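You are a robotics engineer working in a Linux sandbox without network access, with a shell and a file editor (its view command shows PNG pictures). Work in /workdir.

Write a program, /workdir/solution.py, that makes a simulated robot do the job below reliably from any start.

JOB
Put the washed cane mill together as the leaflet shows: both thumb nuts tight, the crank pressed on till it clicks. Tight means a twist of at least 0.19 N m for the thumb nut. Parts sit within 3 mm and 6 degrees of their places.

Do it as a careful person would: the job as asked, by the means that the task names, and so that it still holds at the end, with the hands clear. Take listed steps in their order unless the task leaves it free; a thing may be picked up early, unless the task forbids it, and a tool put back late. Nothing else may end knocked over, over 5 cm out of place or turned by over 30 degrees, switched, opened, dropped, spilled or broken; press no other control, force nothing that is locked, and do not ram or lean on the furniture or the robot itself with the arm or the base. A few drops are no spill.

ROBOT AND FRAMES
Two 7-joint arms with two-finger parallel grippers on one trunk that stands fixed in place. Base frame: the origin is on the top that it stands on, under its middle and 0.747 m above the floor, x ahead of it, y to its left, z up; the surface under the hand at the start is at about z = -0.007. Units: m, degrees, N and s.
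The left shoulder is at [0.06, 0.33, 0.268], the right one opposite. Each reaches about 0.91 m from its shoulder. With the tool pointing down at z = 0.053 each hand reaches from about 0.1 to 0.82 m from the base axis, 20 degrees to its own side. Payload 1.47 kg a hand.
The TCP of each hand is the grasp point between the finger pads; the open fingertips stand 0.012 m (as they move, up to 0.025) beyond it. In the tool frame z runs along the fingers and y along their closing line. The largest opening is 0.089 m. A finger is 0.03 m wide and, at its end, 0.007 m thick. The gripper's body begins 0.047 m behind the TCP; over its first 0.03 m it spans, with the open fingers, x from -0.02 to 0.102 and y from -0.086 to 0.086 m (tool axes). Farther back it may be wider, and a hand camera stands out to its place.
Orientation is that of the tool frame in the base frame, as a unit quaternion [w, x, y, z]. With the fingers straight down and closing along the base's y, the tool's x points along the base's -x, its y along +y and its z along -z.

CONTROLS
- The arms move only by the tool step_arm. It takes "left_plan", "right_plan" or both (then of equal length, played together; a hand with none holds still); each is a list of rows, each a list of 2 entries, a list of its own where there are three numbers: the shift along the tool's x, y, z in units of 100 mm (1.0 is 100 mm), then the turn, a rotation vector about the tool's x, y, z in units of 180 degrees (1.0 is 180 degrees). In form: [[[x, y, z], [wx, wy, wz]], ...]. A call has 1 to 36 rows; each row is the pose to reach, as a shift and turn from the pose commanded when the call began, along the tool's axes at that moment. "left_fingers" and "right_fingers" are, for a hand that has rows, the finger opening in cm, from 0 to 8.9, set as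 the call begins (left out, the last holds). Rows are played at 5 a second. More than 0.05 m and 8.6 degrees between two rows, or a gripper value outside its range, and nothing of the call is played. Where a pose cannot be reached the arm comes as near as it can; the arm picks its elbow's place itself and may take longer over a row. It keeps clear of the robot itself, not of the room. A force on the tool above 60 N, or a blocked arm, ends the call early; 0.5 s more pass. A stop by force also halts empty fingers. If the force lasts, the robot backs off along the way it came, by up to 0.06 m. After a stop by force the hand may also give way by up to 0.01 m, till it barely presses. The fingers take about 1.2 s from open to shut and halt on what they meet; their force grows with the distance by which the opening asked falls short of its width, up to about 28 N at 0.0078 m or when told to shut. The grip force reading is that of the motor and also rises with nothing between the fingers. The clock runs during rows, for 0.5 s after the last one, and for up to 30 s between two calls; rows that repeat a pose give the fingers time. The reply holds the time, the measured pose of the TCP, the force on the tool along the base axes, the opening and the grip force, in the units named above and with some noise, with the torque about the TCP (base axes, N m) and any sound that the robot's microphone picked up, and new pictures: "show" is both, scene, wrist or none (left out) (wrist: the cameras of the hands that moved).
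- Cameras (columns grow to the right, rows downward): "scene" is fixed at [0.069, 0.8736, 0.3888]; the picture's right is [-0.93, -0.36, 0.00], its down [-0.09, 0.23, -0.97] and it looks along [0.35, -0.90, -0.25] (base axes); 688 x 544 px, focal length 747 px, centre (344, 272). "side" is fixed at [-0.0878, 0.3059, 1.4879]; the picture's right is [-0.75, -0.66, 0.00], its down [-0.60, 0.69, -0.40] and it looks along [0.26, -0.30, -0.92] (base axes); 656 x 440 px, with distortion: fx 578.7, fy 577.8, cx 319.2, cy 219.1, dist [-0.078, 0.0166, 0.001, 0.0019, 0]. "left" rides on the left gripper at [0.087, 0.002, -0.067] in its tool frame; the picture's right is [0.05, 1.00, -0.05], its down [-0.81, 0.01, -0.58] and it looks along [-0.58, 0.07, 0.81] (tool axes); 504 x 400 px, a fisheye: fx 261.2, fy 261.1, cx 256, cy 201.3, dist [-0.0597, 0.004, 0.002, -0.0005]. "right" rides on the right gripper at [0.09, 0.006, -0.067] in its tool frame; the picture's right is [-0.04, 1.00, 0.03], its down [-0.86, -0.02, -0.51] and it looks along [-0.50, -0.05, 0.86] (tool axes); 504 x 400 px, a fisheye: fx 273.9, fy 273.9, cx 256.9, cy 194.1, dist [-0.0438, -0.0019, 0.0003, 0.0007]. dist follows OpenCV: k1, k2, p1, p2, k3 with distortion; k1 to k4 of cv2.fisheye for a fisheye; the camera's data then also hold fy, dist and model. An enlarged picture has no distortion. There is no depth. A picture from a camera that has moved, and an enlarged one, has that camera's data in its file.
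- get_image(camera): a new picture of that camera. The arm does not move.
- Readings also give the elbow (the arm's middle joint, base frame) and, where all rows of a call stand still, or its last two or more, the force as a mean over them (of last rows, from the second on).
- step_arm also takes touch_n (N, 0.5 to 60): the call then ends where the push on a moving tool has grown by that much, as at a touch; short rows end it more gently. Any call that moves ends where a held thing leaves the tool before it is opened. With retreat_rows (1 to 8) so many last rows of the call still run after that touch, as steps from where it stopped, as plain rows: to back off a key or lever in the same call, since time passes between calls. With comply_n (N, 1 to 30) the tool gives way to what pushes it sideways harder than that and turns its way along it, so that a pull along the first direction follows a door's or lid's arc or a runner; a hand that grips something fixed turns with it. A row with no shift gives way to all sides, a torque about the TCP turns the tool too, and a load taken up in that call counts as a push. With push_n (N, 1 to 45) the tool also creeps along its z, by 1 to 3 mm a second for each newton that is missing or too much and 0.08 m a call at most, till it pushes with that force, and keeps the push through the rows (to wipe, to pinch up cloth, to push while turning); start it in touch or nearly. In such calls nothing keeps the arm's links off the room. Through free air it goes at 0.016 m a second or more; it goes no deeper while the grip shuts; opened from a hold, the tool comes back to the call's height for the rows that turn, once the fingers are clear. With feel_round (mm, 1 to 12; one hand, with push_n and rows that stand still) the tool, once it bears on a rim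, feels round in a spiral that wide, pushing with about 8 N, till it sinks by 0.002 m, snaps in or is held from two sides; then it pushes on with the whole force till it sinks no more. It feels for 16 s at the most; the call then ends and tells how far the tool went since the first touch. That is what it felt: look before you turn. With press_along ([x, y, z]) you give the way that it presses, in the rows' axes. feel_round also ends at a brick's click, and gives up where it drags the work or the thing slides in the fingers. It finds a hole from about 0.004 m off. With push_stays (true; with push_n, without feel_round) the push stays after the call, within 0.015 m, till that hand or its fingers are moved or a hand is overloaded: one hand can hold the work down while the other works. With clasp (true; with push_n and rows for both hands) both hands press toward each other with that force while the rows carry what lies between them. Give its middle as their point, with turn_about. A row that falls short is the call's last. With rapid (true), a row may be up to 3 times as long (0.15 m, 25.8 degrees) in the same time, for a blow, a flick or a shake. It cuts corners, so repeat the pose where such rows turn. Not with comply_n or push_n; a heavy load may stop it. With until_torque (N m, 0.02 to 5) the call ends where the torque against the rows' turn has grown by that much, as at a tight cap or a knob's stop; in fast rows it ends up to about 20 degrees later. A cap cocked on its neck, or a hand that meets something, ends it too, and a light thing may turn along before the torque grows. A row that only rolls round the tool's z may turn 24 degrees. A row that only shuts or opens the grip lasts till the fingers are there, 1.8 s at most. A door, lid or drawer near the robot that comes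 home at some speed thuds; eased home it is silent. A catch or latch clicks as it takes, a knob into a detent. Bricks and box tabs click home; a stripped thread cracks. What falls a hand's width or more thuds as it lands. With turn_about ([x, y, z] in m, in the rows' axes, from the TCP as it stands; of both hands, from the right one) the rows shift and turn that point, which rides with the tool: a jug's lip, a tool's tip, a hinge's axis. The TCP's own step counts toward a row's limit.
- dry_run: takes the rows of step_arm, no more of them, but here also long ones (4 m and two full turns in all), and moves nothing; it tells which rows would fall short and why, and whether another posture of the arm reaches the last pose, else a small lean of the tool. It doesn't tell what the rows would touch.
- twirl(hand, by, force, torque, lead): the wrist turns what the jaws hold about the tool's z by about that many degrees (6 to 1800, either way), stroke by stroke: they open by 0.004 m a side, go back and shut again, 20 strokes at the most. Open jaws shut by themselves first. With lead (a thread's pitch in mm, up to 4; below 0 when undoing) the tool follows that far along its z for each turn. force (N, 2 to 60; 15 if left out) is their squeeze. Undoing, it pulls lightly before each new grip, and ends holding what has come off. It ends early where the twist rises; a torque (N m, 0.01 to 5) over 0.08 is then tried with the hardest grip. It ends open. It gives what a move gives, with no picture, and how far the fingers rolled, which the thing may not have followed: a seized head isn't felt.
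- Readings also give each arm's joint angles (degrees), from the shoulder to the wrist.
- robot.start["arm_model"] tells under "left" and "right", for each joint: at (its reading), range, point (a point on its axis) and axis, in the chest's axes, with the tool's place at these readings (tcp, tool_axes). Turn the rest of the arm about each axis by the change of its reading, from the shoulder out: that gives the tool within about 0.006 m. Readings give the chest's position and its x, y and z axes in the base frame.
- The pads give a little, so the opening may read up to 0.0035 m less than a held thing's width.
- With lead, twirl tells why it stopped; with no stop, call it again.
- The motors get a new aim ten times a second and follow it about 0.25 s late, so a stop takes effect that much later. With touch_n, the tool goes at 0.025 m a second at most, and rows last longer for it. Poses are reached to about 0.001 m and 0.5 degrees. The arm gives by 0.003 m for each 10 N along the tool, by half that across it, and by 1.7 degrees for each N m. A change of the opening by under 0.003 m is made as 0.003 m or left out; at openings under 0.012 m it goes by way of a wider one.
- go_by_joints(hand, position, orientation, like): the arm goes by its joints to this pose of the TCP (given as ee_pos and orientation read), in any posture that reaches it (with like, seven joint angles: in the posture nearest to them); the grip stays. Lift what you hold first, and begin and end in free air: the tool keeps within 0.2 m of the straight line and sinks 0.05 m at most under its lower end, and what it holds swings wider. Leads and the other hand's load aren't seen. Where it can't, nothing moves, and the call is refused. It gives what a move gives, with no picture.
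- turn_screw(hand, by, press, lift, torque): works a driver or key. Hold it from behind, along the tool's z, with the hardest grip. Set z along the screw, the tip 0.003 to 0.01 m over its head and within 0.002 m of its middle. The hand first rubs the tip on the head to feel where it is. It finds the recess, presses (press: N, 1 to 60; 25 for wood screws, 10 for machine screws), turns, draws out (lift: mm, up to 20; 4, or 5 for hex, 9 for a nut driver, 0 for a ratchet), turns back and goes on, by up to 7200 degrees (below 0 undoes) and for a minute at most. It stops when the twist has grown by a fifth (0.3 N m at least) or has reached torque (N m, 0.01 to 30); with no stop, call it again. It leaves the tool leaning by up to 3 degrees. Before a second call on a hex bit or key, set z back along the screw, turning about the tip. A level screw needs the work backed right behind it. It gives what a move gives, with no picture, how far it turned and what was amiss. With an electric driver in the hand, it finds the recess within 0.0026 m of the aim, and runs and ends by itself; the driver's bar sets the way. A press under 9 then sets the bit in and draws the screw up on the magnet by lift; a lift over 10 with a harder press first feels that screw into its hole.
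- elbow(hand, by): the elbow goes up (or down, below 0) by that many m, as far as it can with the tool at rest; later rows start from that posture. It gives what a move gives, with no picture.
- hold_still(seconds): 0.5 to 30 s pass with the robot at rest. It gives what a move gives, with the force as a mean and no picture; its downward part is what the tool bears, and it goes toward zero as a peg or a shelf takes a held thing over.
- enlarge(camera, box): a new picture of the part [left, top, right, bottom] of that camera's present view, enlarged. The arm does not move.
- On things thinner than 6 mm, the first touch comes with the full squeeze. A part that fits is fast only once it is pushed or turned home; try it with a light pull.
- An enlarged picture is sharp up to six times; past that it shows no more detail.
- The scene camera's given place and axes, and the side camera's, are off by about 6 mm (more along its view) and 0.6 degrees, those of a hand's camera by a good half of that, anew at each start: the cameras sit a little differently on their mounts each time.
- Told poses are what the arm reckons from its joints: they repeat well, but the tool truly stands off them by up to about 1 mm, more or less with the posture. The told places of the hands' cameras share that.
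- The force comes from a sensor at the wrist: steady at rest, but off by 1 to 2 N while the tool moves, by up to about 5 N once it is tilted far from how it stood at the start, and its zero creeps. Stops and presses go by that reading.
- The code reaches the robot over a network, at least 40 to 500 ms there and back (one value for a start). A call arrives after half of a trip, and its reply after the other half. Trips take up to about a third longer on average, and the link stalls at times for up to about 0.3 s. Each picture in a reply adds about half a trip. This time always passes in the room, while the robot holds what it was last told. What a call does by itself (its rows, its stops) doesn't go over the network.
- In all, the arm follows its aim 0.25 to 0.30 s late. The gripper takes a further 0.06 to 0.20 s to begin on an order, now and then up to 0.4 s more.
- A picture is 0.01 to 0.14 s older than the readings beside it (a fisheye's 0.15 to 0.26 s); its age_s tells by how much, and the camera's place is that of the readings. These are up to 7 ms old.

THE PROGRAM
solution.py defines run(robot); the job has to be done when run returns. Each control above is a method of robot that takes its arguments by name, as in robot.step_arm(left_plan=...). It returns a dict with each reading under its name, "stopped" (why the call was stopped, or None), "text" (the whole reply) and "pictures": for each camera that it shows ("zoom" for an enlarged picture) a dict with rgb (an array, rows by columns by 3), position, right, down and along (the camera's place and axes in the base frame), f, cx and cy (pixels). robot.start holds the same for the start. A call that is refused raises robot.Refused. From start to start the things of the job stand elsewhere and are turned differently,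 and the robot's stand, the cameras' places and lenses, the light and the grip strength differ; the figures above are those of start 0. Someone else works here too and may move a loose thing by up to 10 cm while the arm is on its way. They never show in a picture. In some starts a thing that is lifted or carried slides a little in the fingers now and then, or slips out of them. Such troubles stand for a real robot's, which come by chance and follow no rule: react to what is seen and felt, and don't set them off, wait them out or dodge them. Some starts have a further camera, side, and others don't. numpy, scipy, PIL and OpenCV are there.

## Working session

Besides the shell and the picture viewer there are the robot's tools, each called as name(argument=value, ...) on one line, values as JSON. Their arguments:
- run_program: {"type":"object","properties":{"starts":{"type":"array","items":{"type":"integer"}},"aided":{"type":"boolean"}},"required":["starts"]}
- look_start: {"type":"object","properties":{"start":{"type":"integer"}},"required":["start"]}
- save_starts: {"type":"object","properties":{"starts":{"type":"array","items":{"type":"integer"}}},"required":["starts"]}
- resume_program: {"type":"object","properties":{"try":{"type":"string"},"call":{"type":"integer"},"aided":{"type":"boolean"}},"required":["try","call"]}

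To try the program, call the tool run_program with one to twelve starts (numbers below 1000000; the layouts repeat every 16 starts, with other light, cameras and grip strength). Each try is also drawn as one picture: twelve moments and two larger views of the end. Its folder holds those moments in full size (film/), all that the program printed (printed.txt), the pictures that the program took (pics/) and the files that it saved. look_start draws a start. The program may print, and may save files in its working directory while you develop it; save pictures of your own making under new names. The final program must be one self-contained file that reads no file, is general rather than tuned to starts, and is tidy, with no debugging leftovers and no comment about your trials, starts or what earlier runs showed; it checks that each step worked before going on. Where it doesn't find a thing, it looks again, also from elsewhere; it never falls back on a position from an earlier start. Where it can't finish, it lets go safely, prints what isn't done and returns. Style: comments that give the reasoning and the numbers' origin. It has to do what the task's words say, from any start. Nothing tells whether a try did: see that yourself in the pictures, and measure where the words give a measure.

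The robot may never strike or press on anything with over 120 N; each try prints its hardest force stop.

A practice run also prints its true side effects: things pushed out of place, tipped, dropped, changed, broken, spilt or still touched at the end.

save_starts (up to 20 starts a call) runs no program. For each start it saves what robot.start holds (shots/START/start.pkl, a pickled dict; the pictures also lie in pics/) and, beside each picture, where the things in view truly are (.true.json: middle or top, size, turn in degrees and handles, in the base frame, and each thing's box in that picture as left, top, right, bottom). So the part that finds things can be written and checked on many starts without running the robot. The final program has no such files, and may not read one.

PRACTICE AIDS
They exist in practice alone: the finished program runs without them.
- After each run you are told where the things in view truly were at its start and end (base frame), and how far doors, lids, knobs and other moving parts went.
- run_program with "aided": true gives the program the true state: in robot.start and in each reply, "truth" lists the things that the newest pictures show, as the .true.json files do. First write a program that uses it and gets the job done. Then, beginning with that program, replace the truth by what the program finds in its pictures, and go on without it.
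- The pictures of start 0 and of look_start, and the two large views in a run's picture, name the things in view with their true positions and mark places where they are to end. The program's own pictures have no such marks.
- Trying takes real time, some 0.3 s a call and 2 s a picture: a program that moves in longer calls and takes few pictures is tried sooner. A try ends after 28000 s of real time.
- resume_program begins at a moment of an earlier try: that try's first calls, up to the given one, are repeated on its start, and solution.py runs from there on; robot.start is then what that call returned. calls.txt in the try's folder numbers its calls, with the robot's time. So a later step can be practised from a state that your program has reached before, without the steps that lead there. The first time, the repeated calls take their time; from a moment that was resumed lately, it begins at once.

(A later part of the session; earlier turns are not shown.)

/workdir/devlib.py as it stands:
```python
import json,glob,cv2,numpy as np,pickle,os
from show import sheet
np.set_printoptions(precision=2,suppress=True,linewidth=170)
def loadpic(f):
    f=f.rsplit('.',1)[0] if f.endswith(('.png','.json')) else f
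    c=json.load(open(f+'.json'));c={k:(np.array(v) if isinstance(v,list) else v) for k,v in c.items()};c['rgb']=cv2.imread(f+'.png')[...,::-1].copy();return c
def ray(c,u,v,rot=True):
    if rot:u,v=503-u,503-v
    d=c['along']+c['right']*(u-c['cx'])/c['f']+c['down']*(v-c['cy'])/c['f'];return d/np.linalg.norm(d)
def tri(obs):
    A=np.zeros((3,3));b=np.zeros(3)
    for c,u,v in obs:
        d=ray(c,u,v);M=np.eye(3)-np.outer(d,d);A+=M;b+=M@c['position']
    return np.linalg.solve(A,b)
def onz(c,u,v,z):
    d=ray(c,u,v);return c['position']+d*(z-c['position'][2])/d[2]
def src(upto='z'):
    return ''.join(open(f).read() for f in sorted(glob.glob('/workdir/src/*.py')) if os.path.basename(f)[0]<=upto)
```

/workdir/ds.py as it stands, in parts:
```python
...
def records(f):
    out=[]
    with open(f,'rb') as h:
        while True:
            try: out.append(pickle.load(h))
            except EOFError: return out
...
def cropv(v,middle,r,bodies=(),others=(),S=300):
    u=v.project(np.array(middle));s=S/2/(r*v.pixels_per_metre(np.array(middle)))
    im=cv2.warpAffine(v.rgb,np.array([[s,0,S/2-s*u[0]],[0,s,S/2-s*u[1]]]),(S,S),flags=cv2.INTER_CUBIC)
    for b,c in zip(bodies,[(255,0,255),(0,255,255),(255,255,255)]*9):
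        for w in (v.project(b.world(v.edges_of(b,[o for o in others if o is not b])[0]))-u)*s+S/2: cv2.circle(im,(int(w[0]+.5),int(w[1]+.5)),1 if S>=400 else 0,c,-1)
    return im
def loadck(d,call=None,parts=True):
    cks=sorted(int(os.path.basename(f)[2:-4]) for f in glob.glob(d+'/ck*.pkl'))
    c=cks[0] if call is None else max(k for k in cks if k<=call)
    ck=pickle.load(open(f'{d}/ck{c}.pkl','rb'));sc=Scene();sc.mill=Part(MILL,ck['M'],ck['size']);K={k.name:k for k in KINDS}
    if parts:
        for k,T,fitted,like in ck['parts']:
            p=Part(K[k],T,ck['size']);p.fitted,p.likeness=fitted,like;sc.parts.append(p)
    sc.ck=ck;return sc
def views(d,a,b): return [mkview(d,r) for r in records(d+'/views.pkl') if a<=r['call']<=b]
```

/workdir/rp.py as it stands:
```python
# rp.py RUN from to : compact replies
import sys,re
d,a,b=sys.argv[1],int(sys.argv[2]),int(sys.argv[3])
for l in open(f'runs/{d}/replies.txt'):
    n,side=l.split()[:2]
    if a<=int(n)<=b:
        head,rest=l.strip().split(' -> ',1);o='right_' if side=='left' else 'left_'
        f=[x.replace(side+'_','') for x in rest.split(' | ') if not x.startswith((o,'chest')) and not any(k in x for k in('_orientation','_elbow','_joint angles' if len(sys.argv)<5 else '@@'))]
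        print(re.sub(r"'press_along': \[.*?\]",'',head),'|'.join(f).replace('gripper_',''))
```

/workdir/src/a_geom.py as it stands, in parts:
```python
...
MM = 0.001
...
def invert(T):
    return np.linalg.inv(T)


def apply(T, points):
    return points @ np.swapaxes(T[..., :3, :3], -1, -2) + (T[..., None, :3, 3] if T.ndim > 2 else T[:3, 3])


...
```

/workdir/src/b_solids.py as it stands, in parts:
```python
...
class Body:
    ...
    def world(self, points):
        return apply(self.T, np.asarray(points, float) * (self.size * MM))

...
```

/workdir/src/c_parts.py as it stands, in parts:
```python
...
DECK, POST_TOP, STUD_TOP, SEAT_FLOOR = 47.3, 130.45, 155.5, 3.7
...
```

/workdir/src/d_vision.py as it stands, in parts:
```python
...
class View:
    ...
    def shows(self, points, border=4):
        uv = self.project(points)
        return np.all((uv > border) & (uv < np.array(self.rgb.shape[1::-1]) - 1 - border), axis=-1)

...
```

```bash
cd /workdir; grep " in (" runs/020_start1/log.txt | cut -c1-120| head -13; echo; grep " in (\|carry\|TROUBLE\|twirl\|confirm\|gone\|down\|Error" runs/020_start8/log.txt | sed 's/ cpu[0-9]*//' | cut -c1-150
```

```text
[191s c153 cpu38] in (0, 0) False [-0.04  0.22 -0.72] [-1.78 -0.85 -3.4 ]
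[230s c180 cpu40] in (0, 0) False [ 0.45 -0.37 -0.71] [-0.03 -0.71 -2.1 ]
[269s c207 cpu42] in (0, 0) True [-0.01  0.37  9.57] [-0.09 -0.05 -0.6 ]
[274s c212 cpu42] in (-1, 0) True [-0.17 -0.02  7.27] [ 0.4  -0.14 -0.3 ]
[279s c217 cpu42] in (1, 0) True [ 0.48 -0.19  9.59] [-0.9   0.02 -0.29]
[283s c222 cpu43] in (-0.5, 0.7) True [0.49 0.14 7.05] [ 1.62 -2.22  0.48]
[288s c227 cpu43] in (-0.5, -0.7) True [0.24 0.12 7.28] [ 0.07 -0.18 -0.7 ]
[293s c232 cpu43] in (0.5, 0.7) True [0.45 0.11 9.51] [-1.26  0.07 -0.17]
[297s c237 cpu43] in (0.5, -0.7) True [ 1.5  -0.86 10.83] [-0.1  -0.04 -0.7 ]
[302s c242 cpu43] in (-2, 0) True [-0.45  0.08  7.41] [-0.16 -0.17 -0.9 ]
[307s c247 cpu43] in (2, 0) True [ 2.59 -0.09 10.79] [ 0.02  0.14 -0.7 ]
[311s c252 cpu43] in (0, 0) True [0.13 0.19 9.32] [ 0.49 -0.55  0.38]
[357s c286 cpu46] in (0, 0) True [0.33 0.13 7.29] [ 0.09  0.05 -0.7 ]

[154s c125] == carry bush in the base (middle) | bush [ 527.55 -108.13    6.8 ] right cost 5.73 w 26.5 lean 0.25 0.02 final
[215s c147] in (0, 0) False [ 0.49  0.2  -0.13] [-2.28 -0.15 -5.1 ]
[219s c150] confirm bush in the base (middle) 0.95 120 [ 0.04  0.36 -0.08] 0.26
[223s c151] == carry bush in the base (left) | bush [259.87 114.22  12.99] right cost 5.83 w 26.5 lean 0.63 0.02 final
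[257s c173] in (0, 0) False [1.12 0.29 1.06] [ 0.25  0.15 -5.5 ]
[261s c176] confirm bush in the base (left) 0.91 120 [0.53 0.79 0.98] 0.05
[264s c177] == carry bush in the base (right) | bush [235.07  -5.     7.92] left cost 5.84 w 26.5 lean 0.96 0.02 final
[293s c194] TROUBLE something has been moved
[307s c202] down [-0.27  0.55  0.14] [ 0.1 -0.2  0.5]
[337s c228] == carry bush in the base (right) | bush [439.7  460.56   7.5 ] left cost 5.8 w 26.5 lean 0.09 0.02 final
[386s c250] in (0, 0) False [0.63 0.04 1.13] [-0.77  0.77 -5.71]
[389s c253] confirm bush in the base (right) 0.94 147 [-0.07 -0.47  1.46] 1.04
[393s c254] == carry long-axle roller in its bush (middle) | long-axle roller [158.65 -72.76  66.11] right cost 4.43 w 11.3 lean 0.28 0.02 final
[435s c277] in (0, 0) False [ 0.15 -0.21  0.33] [-0.71 -0.03 -2.6 ]
[438s c280] confirm long-axle roller in its bush (middle) 0.78 400 [-0.21 -0.31 -0.3 ] 0.09
[440s c281] == carry short-axle roller in its bush (left) | short-axle roller [494.14 313.92  54.17] left cost 4.52 w 11.3 lean 0.21 0.02 final
[454s c289] gone? 0.32 0.32 689
[454s c289] TROUBLE the short-axle roller isn't where it was seen
[467s c302] == carry short-axle roller in its bush (left) | short-axle roller [483.45  14.49  53.52] right cost 4.53 w 11.3 lean 0.09 0.02 final
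[508s c325] in (0, 0) False [0.57 0.38 0.31] [-0.23  0.2  -3.2 ]
[511s c328] confirm short-axle roller in its bush (left) 0.83 332 [-0.25 -0.55 -0.11] 0.61
[514s c329] == carry short-axle roller in its bush (right) | short-axle roller [585.58 342.24  25.91] right cost 9.02 w 11.3 lean 54.38 30.02 final
[554s c351] in (0, 0) False [0.58 0.04 0.31] [-1.38  0.59 -4.07]
[558s c354] confirm short-axle roller in its bush (right) 0.84 347 [-0.08 -0.07  0.09] 0.27
[561s c355] == carry feed plate in the wide slot | feed plate [ 413.69 -406.94   38.32] right cost 5.61 w 47.1 lean 0.41 0.02 final
[598s c377] in (0, 0) False [-0.18  0.44 -0.74] [-2.34  1.56 -5.36]
[602s c380] confirm feed plate in the wide slot 0.41 64 [-0.69 -0.75 -0.07] 0.34
[605s c381] == carry cup in its seat | cup [ 170.02 -352.43   15.37] right cost 7.84 w 49.3 lean 29.74 30.02 final
[642s c403] in (0, 0) False [0.32 0.48 0.18] [-4.03 -0.49 -4.95]
[646s c406] confirm cup in its seat 0.98 170 [0.39 0.63 0.  ] 0.07
[650s c407] == carry strainer on the cup | strainer [ 365.45 -441.86   12.44] right cost 5.43 w 52.0 lean 1.05 0.02 final
[685s c429] in (0, 0) False [0.71 0.64 0.18] [-0.96 -0.15 -7.2 ]
[689s c432] confirm strainer on the cup 0.94 205 [0.9  0.02 0.21] 0.08
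[692s c433] == carry chute in the small slot | chute [ 501.05 -212.02    7.2 ] right cost 4.92 w 26.4 lean 16.81 0.02 final
[729s c455] in (0, 0) False [-0.15  0.28  0.25] [ 0.62 -1.36 -6.42]
[733s c458] confirm chute in the small slot 0.92 196 [ 0.25 -0.1   0.18] 0.95
[736s c459] == carry top plate on the posts | top plate [ 282.75 -388.78   18.78] right cost 6.24 w 39.7 lean 14.86 15.02 final
[748s c465] TROUBLE something has been moved
[753s c466] == carry top plate on the posts | top plate [ 282.4  -389.18   18.95] right cost 6.24 w 39.7 lean 14.93 15.02 final
[787s c488] in (0, 0) False [0.41 0.51 0.69] [-3.45 -1.07 -4.16]
[790s c491] confirm top plate on the posts 0.82 211 [ 0.57 -0.21  0.33] 0.26
[793s c492] == carry bush in the top plate (middle) | bush [ 94.66 114.37   7.4 ] right cost 6.93 w 26.5 lean 0.56 0.02 final
[833s c514] in (0, 0) False [ 1.2  -0.03  0.54] [ 0.17  0.87 -5.1 ]
[836s c517] confirm bush in the top plate (middle) 0.93 80 [0.46 0.55 0.59] 0.64
[839s c518] == carry bush in the top plate (left) | bush [279.86 420.41   7.45] left cost 6.32 w 26.5 lean 0.55 0.02 final
[878s c541] in (0, 0) False [ 0.56 -0.34  0.51] [-0.34  0.38 -4.1 ]
[881s c544] confirm bush in the top plate (left) 0.98 81 [ 0.18 -0.42  0.41] 0.18
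[883s c545] == carry bush in the top plate (right) | bush [269.95 332.44  12.67] left cost 7.46 w 26.5 lean 14.76 15.02 final
[918s c567] in (0, 0) False [1.15 0.01 1.42] [-1.3  -0.09 -5.14]
[922s c570] confirm bush in the top plate (right) 0.96 85 [ 0.86 -0.77  0.81] 0.02
[924s c571] == carry thumb nut tight on its stud (left) | thumb nut [ 462.61 -104.51    7.51] right cost 5.14 w 28.2 lean 1.41 0.02 final
[962s c594] in (0, 0) True [-0.28 -0.24  7.91] [-0.07  1.34 -1.  ]
[1027s c595] twirl None [ 0.32 -0.67  4.33] [ 0.7 -0.9  0.5] [ 0.13  0.08 -0.02]
[1090s c596] twirl None [-0.48 -1.08  1.12] [ 0.9 -1.3  0.2] [ 0.19  0.12 -0.02]
[1124s c597] twirl the twist at the wrist rose to the torque asked for [-0.47  0.46  0.61] [ 1.  -1.5  0.4] [ 0.21  0.13 -0.02]
[1127s c600] confirm thumb nut tight on its stud (left) 0.75 112 [-0.39 -0.33 -0.44] 0.74
[1130s c601] == carry thumb nut tight on its stud (right) | thumb nut [ 417.43 -562.22    4.35] right cost 5.27 w 28.2 lean 7.45 0.02 final
[1163s c623] in (0, 0) True [-0.03 -0.05  7.47] [ 0.32  1.83 -1.31]
[1228s c624] twirl None [-0.99 -0.72  3.09] [ 0.9 -1.3  0.7] [ 0.18  0.11 -0.01]
[1292s c625] twirl None [-0.4  -0.16 -0.51] [ 1.1 -1.4  0.8] [ 0.21  0.13 -0.01]
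[1317s c626] twirl the twist at the wrist rose to the torque asked for [ 0.67 -0.1  -0.84] [ 1.1 -1.3  0.9] [0.19 0.12 0.  ]
[1320s c629] confirm thumb nut tight on its stud (right) 0.61 112 [ 0.37  0.26 -0.56] 0.65
[1322s c630] == carry crank clicked onto the long axle | crank [ 235.8  -190.43   12.61] right cost 13.74 w 18.9 lean 30.12 60.11 [ 0.5  -0.04 -0.  ]
[1337s c639] TROUBLE stopped in row 4 (right hand): the force on the tool changed by as much as was asked; the commanded pose now lies on the row's li
[1342s c640] == carry crank clicked onto the long axle | crank [ 235.22 -190.44   11.37] right cost 13.89 w 18.9 lean 30.6 60.11 [ 0.5  -0.04 -0.  ]
[1375s c660] down [ 1.35  0.19 -0.54] [ 1.2 -1.3  0.5]
[1381s c662] == carry crank clicked onto the long axle | crank [541.14   0.35  24.45] left cost 4.83 w 24.5 lean 4.49 0.02 final
[1381s c663] TROUBLE go_by_joints was refused: it found no way there; nothing moved
[1381s c663] == carry crank clicked onto the long axle | crank [541.14   0.35  24.45] left cost 4.83 w 24.5 lean 4.49 0.02 final
[1423s c686] in (0, 0) False [ 0.46 -0.62  0.11] [-1.7  -0.64 -4.32]
[1441s c695] TROUBLE the arm fell short of its aim
    self.fit_part(carry.arm, step, carry.stop)
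```

```bash
cd /workdir && d=020_start8; python3 rp.py $d 595 597 | cut -c1-520; python3 rp.py $d 686 695 | sed 's/left joints allow[^|]*//' | cut -c1-330; grep "press" runs/$d/log.txt | head -4; grep " c194 \| c465 " runs/$d/log.txt | cut -c1-120; grep " c63[0-9] \| c64[0-9] \| c65[0-9] " runs/$d/log.txt | grep "locate\|hold\|closed" | cut -c1-120; python3 rp.py $d 661 664 j | grep -o "^[0-9]* [a-z]* [a-z_]*\|joint angles[^|]*"
cat > t_x.py <<'E'
from ds import *
d='runs/020_start8';ims=[cv2.resize(v.rgb[::-1,::-1],(300,300)) for v in views(d,284,289)]
cv2.imwrite('v/a.png',np.hstack(ims)[...,::-1])
for d,c,dz in(('runs/020_start1',209,None),('runs/017_start1',458,None),('runs/020_start8',247,None),('runs/020_start8',171,None),('runs/020_start1',178,None)):
    sc=loadck(d,c);r=[r for r in records(d+'/views.pkl') if r['call']<=c][-1]
    print(d,r['side'],r['T'][2,3],apply(invert(r['T']),sc.mill.world([(-106.1,0,STUD_TOP),(106.1,0,STUD_TOP)])).ravel()/MM)
E
export OPENBLAS_NUM_THREADS=1; python3 t_x.py;python3 rp.py 020_start1 212 212 | cut -c1-150
```

```text
595 right twirl {'by': 1080, 'force': 15, 'torque': 0.26, 'lead': 1.25} t: 1027.2|ee_pos: [0.3369, 0.0464, 0.1787]|ft_force: [0.7, -0.9, 0.5]|mean force: [0.91, -0.92, -0.08]|torque: [0.13, 0.08, -0.02]|width: 0.0437|force: 0.2|fingers rolled: 1040.0|strokes: 7
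596 right twirl {'by': 1080, 'force': 15, 'torque': 0.26, 'lead': 1.25} t: 1090.5|ee_pos: [0.3361, 0.0459, 0.1755]|ft_force: [0.9, -1.3, 0.2]|mean force: [1.05, -0.51, 0.08]|torque: [0.19, 0.12, -0.02]|width: 0.0425|force: 0.1|fingers rolled: 900.0|strokes: 6
597 right twirl {'by': 1080, 'force': 15, 'torque': 0.26, 'lead': 1.25} t: 1124.3|ee_pos: [0.3361, 0.0461, 0.175]|ft_force: [1.0, -1.5, 0.4]|mean force: [0.81, -1.37, 0.29]|torque: [0.21, 0.13, -0.02]|width: 0.0425|force: 0.1|fingers rolled: 182.0|strokes: 4|stopped: the twist at the wrist rose to the torque asked for
686 left step_arm {'touch_n': 12} t: 1422.6|ee_pos: [0.3408, -0.0652, 0.1916]|ft_force: [0.6, 1.5, 4.4]|torque: [0.03, -0.08, 0.01]|width: 0.0251|force: 28.0|
687 left step_arm {'left_fingers': 3.1236830799635427} t: 1424.5|ee_pos: [0.3409, -0.0651, 0.1915]|ft_force: [0.0, -0.1, 0.5]|mean force: [0.02, -0.01, 0.83]|torque: [-0.01, -0.02, 0.02]|width: 0.0316|force: 0.0|
688 left step_arm {} t: 1426.1|ee_pos: [0.3397, -0.0653, 0.2247]|ft_force: [0.1, -0.3, 0.6]|torque: [0.04, -0.01, 0.02]|width: 0.0316|force: 0.0|
690 left step_arm {'left_fingers': 0.0} t: 1428.4|ee_pos: [0.3398, -0.0653, 0.2245]|ft_force: [0.0, -0.2, 0.2]|mean force: [0.03, -0.2, 0.39]|torque: [0.03, -0.03, 0.03]|width: 0.0|force: 19.9|
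691 left step_arm {'touch_n': 4} t: 1432.0|ee_pos: [0.3409, -0.0643, 0.2102]|ft_force: [-0.5, 0.3, 1.0]|torque: [-0.05, -0.08, 0.03]|width: 0.0|force: 20.0||stopped in row 14 (left hand): the force on the tool changed by as much as was asked; the commanded pose now lies on the row's line, as far along as the tool got
692 left step_arm {'push_n': 15} t: 1434.4|ee_pos: [0.3412, -0.0651, 0.2088]|ft_force: [-2.7, 3.3, 16.3]|mean force: [-1.91, 2.04, 12.93]|torque: [-0.1, 0.01, 0.02]|width: 0.0|force: 21.5||heard: snap
693 left step_arm {'push_n': 30} t: 1436.8|ee_pos: [0.3417, -0.0648, 0.2085]|ft_force: [-6.6, 8.8, 30.6]|mean force: [-6.43, 8.4, 28.83]|torque: [-0.12, 0.12, 0.03]|width: 0.0|force: 23.0|
694 left step_arm {'push_n': 45} t: 1439.3|ee_pos: [0.3418, -0.065, 0.2084]|ft_force: [-10.5, 15.3, 45.9]|mean force: [-10.1, 14.64, 43.93]|torque: [0.06, 0.18, 0.04]|width: 0.0|force: 21.7|
695 left step_arm {} t: 1440.7|ee_pos: [0.341, -0.0652, 0.2086]|ft_force: [-1.3, 0.7, 13.5]|torque: [-0.16, -0.04, 0.02]|width: 0.0|force: 21.1|
[1426s c689 cpu72] before press 0.75 [ 0.88  0.69 -0.32] [ 1.   -0.01  0.28]
[1434s c692 cpu72] press 15 -0.1
[1437s c693 cpu72] press 30 -0.4
[1439s c694 cpu72] press 45 -0.5
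[293s c194 cpu35] review thumb nut 0.3 was 0.58 [0.01 1.03 0.01]
[293s c194 cpu35] TROUBLE something has been moved
[748s c465 cpu63] review bush 0.51 was 0.85 [-0.24 -4.52 -0.44]
[748s c465 cpu63] TROUBLE something has been moved
[1328s c634 cpu71] locate crank 0.89 316 [-0.67  0.11 -1.5 ] tilt 89.98 z -0.7
[1333s c637 cpu71] locate crank 0.9 503 [ 0.09 -0.13  0.26] tilt 90.26 z -0.58
[1345s c644 cpu71] locate crank 0.82 317 [-0.13  0.32 -0.09] tilt 89.8 z -0.64
[1350s c647 cpu72] locate crank 0.85 527 [ 0.1  -0.05  0.41] tilt 89.97 z -0.26
[1356s c650 cpu72] closed 19.5 for 19.47 [ 1.2 -1.6  1. ]
[1360s c652 cpu72] hold 0.72 222 [-0.78  0.04  0.32] [-0.13  0.24  0.06]
[1366s c655 cpu72] hold 0.68 221 [ 0.56 -0.05 -0.47] [-0.11 -0.34 -0.01]
[1371s c658 cpu72] hold 0.7 221 [ 0.4   0.03 -0.12] [ 0.38 -0.46 -0.1 ]
661 right step_arm
joint angles: [57.7, 61.1, -3.3, 70.5, -57.0, 78.6, 126.1]
662 right step_arm
joint angles: [59.3, 42.1, -4.2, 71.5, -55.3, 88.7, 111.1]
664 right go_by_joints
joint angles: [-67.0, -10.6, -2.6, 103.6, -0.4, 87.1, 0.3]
runs/020_start1 left 0.0849505312695211 [-135.47  -80.64  -66.5    44.76   27.71  -66.12]
runs/017_start1 left 0.08806449978954967 [-136.68  -78.38  -62.7    46.06   25.74  -63.38]
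runs/020_start8 left 0.09172343564586362 [-144.67  -77.02  -67.08   47.99   26.22  -65.75]
runs/020_start8 right 0.09123679810046129 [  47.4   -26.72  -66.27 -141.87   82.61  -67.34]
runs/020_start1 right 0.08915828352718018 [  44.17  -27.87  -61.88 -135.73   81.03  -62.18]
212 left step_arm {'touch_n': 12} t: 274.2|ee_pos: [0.3344, 0.0333, 0.0778]|ft_force: [0.3, -0.3, 0.3]|torque: [-0.05, -0.06, -0.01]|width: 0.026|forc
```

View /workdir/v/a.png

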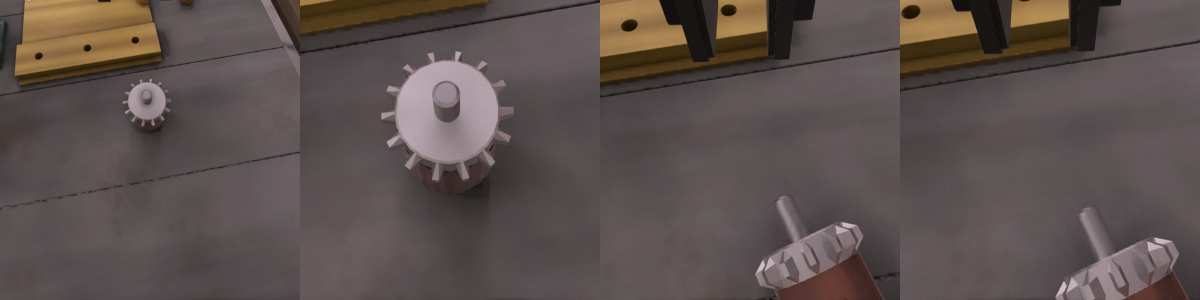

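```bash
cd /workdir && python3 rp.py 017_start1 407 410 | cut -c1-210; grep " in (" runs/020_start1/log.txt | awk -F'[][]' '{print $4}' | awk '{printf "%s/%s/%s ", $1,$2,$3}'; grep " hold " runs/020_start1/log.txt | sed -n 8,20p | cut -c1-90
cat > t_x.py <<'E'
from ds import *
d='runs/020_start1';sc=loadck(d,209)
ims=[cropv(v,sc.mill.world((x,0,DECK)),.02,S=300)[::-1,::-1] for v in views(d,199,203) if v.shows(sc.mill.world((54,0,DECK)),20) for x in (54,)]
ims+=[cropv(v,sc.mill.world((x,0,DECK)),.02,S=300)[::-1,::-1] for v in views(d,140,151)[::-1] if v.shows(sc.mill.world((54,0,DECK)),20) for x in (54,)]
cv2.imwrite('v/a.png',np.hstack(ims)[...,::-1])
E
export OPENBLAS_NUM_THREADS=1; python3 t_x.py
```

```text
407 left step_arm {} t: 524.9|ee_pos: [0.3354, 0.0325, 0.0853]|ft_force: [0.0, 0.0, -0.2]|torque: [-0.02, 0.0, 0.0]|width: 0.026|force: 28.5|left joints allow a turn about the tool's z of: [150.0, -190.0]
408 left step_arm {'touch_n': 6} t: 526.6|ee_pos: [0.3349, 0.0326, 0.0797]|ft_force: [-0.3, 0.3, 0.7]|torque: [0.01, 0.0, -0.01]|width: 0.026|force: 27.7|left joints allow a turn about the tool's z of: [150.0, 
409 left step_arm {'push_n': 10, 'feel_round': 3, } t: 543.8|ee_pos: [0.3346, 0.0321, 0.0749]|ft_force: [2.0, 13.3, 8.7]|mean force: [-0.51, 0.22, 7.95]|torque: [0.35, -0.09, -0.06]|width: 0.026|force: 27.4|lef
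410 left step_arm {} t: 545.0|ee_pos: [0.3318, 0.0273, 0.0862]|ft_force: [-0.3, 0.4, -0.5]|torque: [-0.05, -0.03, 0.01]|width: 0.026|force: 27.4|left joints allow a turn about the tool's z of: [150.0, -190.0]
-0.04/0.22/-0.72 0.45/-0.37/-0.71 -0.01/0.37/9.57 -0.17/-0.02/7.27 0.48/-0.19/9.59 0.49/0.14/7.05 0.24/0.12/7.28 0.45/0.11/9.51 1.5/-0.86/10.83 -0.45/0.08/7.41 2.59/-0.09/10.79 0.13/0.19/9.32 0.33/0.13/7.29 0.16/-0.07/7.73 0.71/0.26/9.11 0.33/0.17/7.66 0.24/-0.1/7.69 0.37/0.19/9.34 0.69/0.18/7.72 -0.52/-0.32/7.43 3.03/-0.45/10.8 0.5/-0.15/7.36 0.67/-0.02/7.57 0.31/-0.02/7.5 0.84/-0.14/10.08 0.44/0.06/7.54 0.41/-0.26/7.4 0.66/-0.13/7.41 1.12/-0.01/7.5 -0.17/-0.38/7.48 2.86/-0.17/10.77 0.52/0.18/7.45 0.64/0.04/7.42 0.46/-0.44/7.97 0.88/-0.02/9.77 0.79/0.08/7.28 0.09/-0.07/7.3 0.54/-0.08/9.52 0.91/0.16/7.27 -0.53/-0.42/7.4 1.34/-0.21/9.88 0.9/0.31/7.73 0.76/-0.13/7.26 0.55/-0.16/7.33 0.66/-0.02/9.67 0.5/-0.07/7.33 -0.26/-0.69/9.76 0.58/-0.17/9.26 1.01/-1.4/10.55 -0.4/-0.33/7.32 2.61/0./10.7 0.8/-0.5/7.69 -0.58/-0.03/9.65 0.39/0.16/7.26 1.16/-0.21/9.96 0.82/0.31/7.47 -0.21/-0.15/8.07 0.54/-0.07/7.39 0.2/0.2/9.45 -0.55/-0.14/7.53 2.99/-0.75/10.84 0.26/0.13/7.58 0.29/0.03/6.23 0.12/-0.1/7.18 0.94/0.12/9.83 0.58/0.19/7.4 0.03/-0.55/9.8 0.42/0.06/7.41 0.35/0./9.59 -0.57/-0.64/7.31 2.98/-0.38/10.77 0.38/-0.01/7.05 0.87/0.19/9.53 0.58/0.06/7.26 0.91/0.02/9.78 0.88/0.07/7.14 0.36/-0.01/7.16 0.62/-0.06/7.7 0.43/-0.01/9.61 -0.39/-0.28/7.17 2.81/-0.21/10.68 0.65/-0.12/7.55 [261s c200 cpu42] hold 0.92 129 [ 0.22 -0.07 -0.11] [-0.01 -0.01 -0.  ]
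[266s c204 cpu42] hold 0.88 129 [-0.04 -0.46 -0.14] [0.01 0.03 0.  ]
[270s c209 cpu42] hold 0.88 130 [-0.03  0.09  0.02] [ 0.02 -0.01  0.  ]
[275s c214 cpu42] hold 0.87 129 [ 0.14 -0.2   0.  ] [ 0.1   1.12 -0.01]
[280s c219 cpu42] hold 0.89 131 [-0.11  0.09 -0.07] [ 0.07  0.02 -0.01]
[284s c224 cpu43] hold 0.87 131 [-0.21 -0.   -0.41] [ 0.09  0.3  -0.01]
[289s c229 cpu43] hold 0.87 132 [-0.17 -0.27  0.02] [0.   0.26 0.  ]
[294s c234 cpu43] hold 0.86 129 [-0.33  0.06  0.08] [ 0.06 -0.02 -0.01]
[298s c239 cpu43] hold 0.88 129 [-0.03  0.13  0.05] [ 0.07  0.11 -0.01]
[303s c244 cpu43] hold 0.86 129 [ 0.17  0.18 -0.13] [ 0.11  0.58 -0.01]
[308s c249 cpu43] hold 0.91 129 [ 0.09  0.68 -0.13] [ 0.02  0.09 -0.  ]
[318s c257 cpu43] hold 0.92 130 [-0.36 -0.36 -0.05] [ 0.05  0.02 -0.01]
[322s c260 cpu43] hold 0.85 129 [-0.22 -0.   -0.12] [ 0.09 -0.05 -0.01]
```

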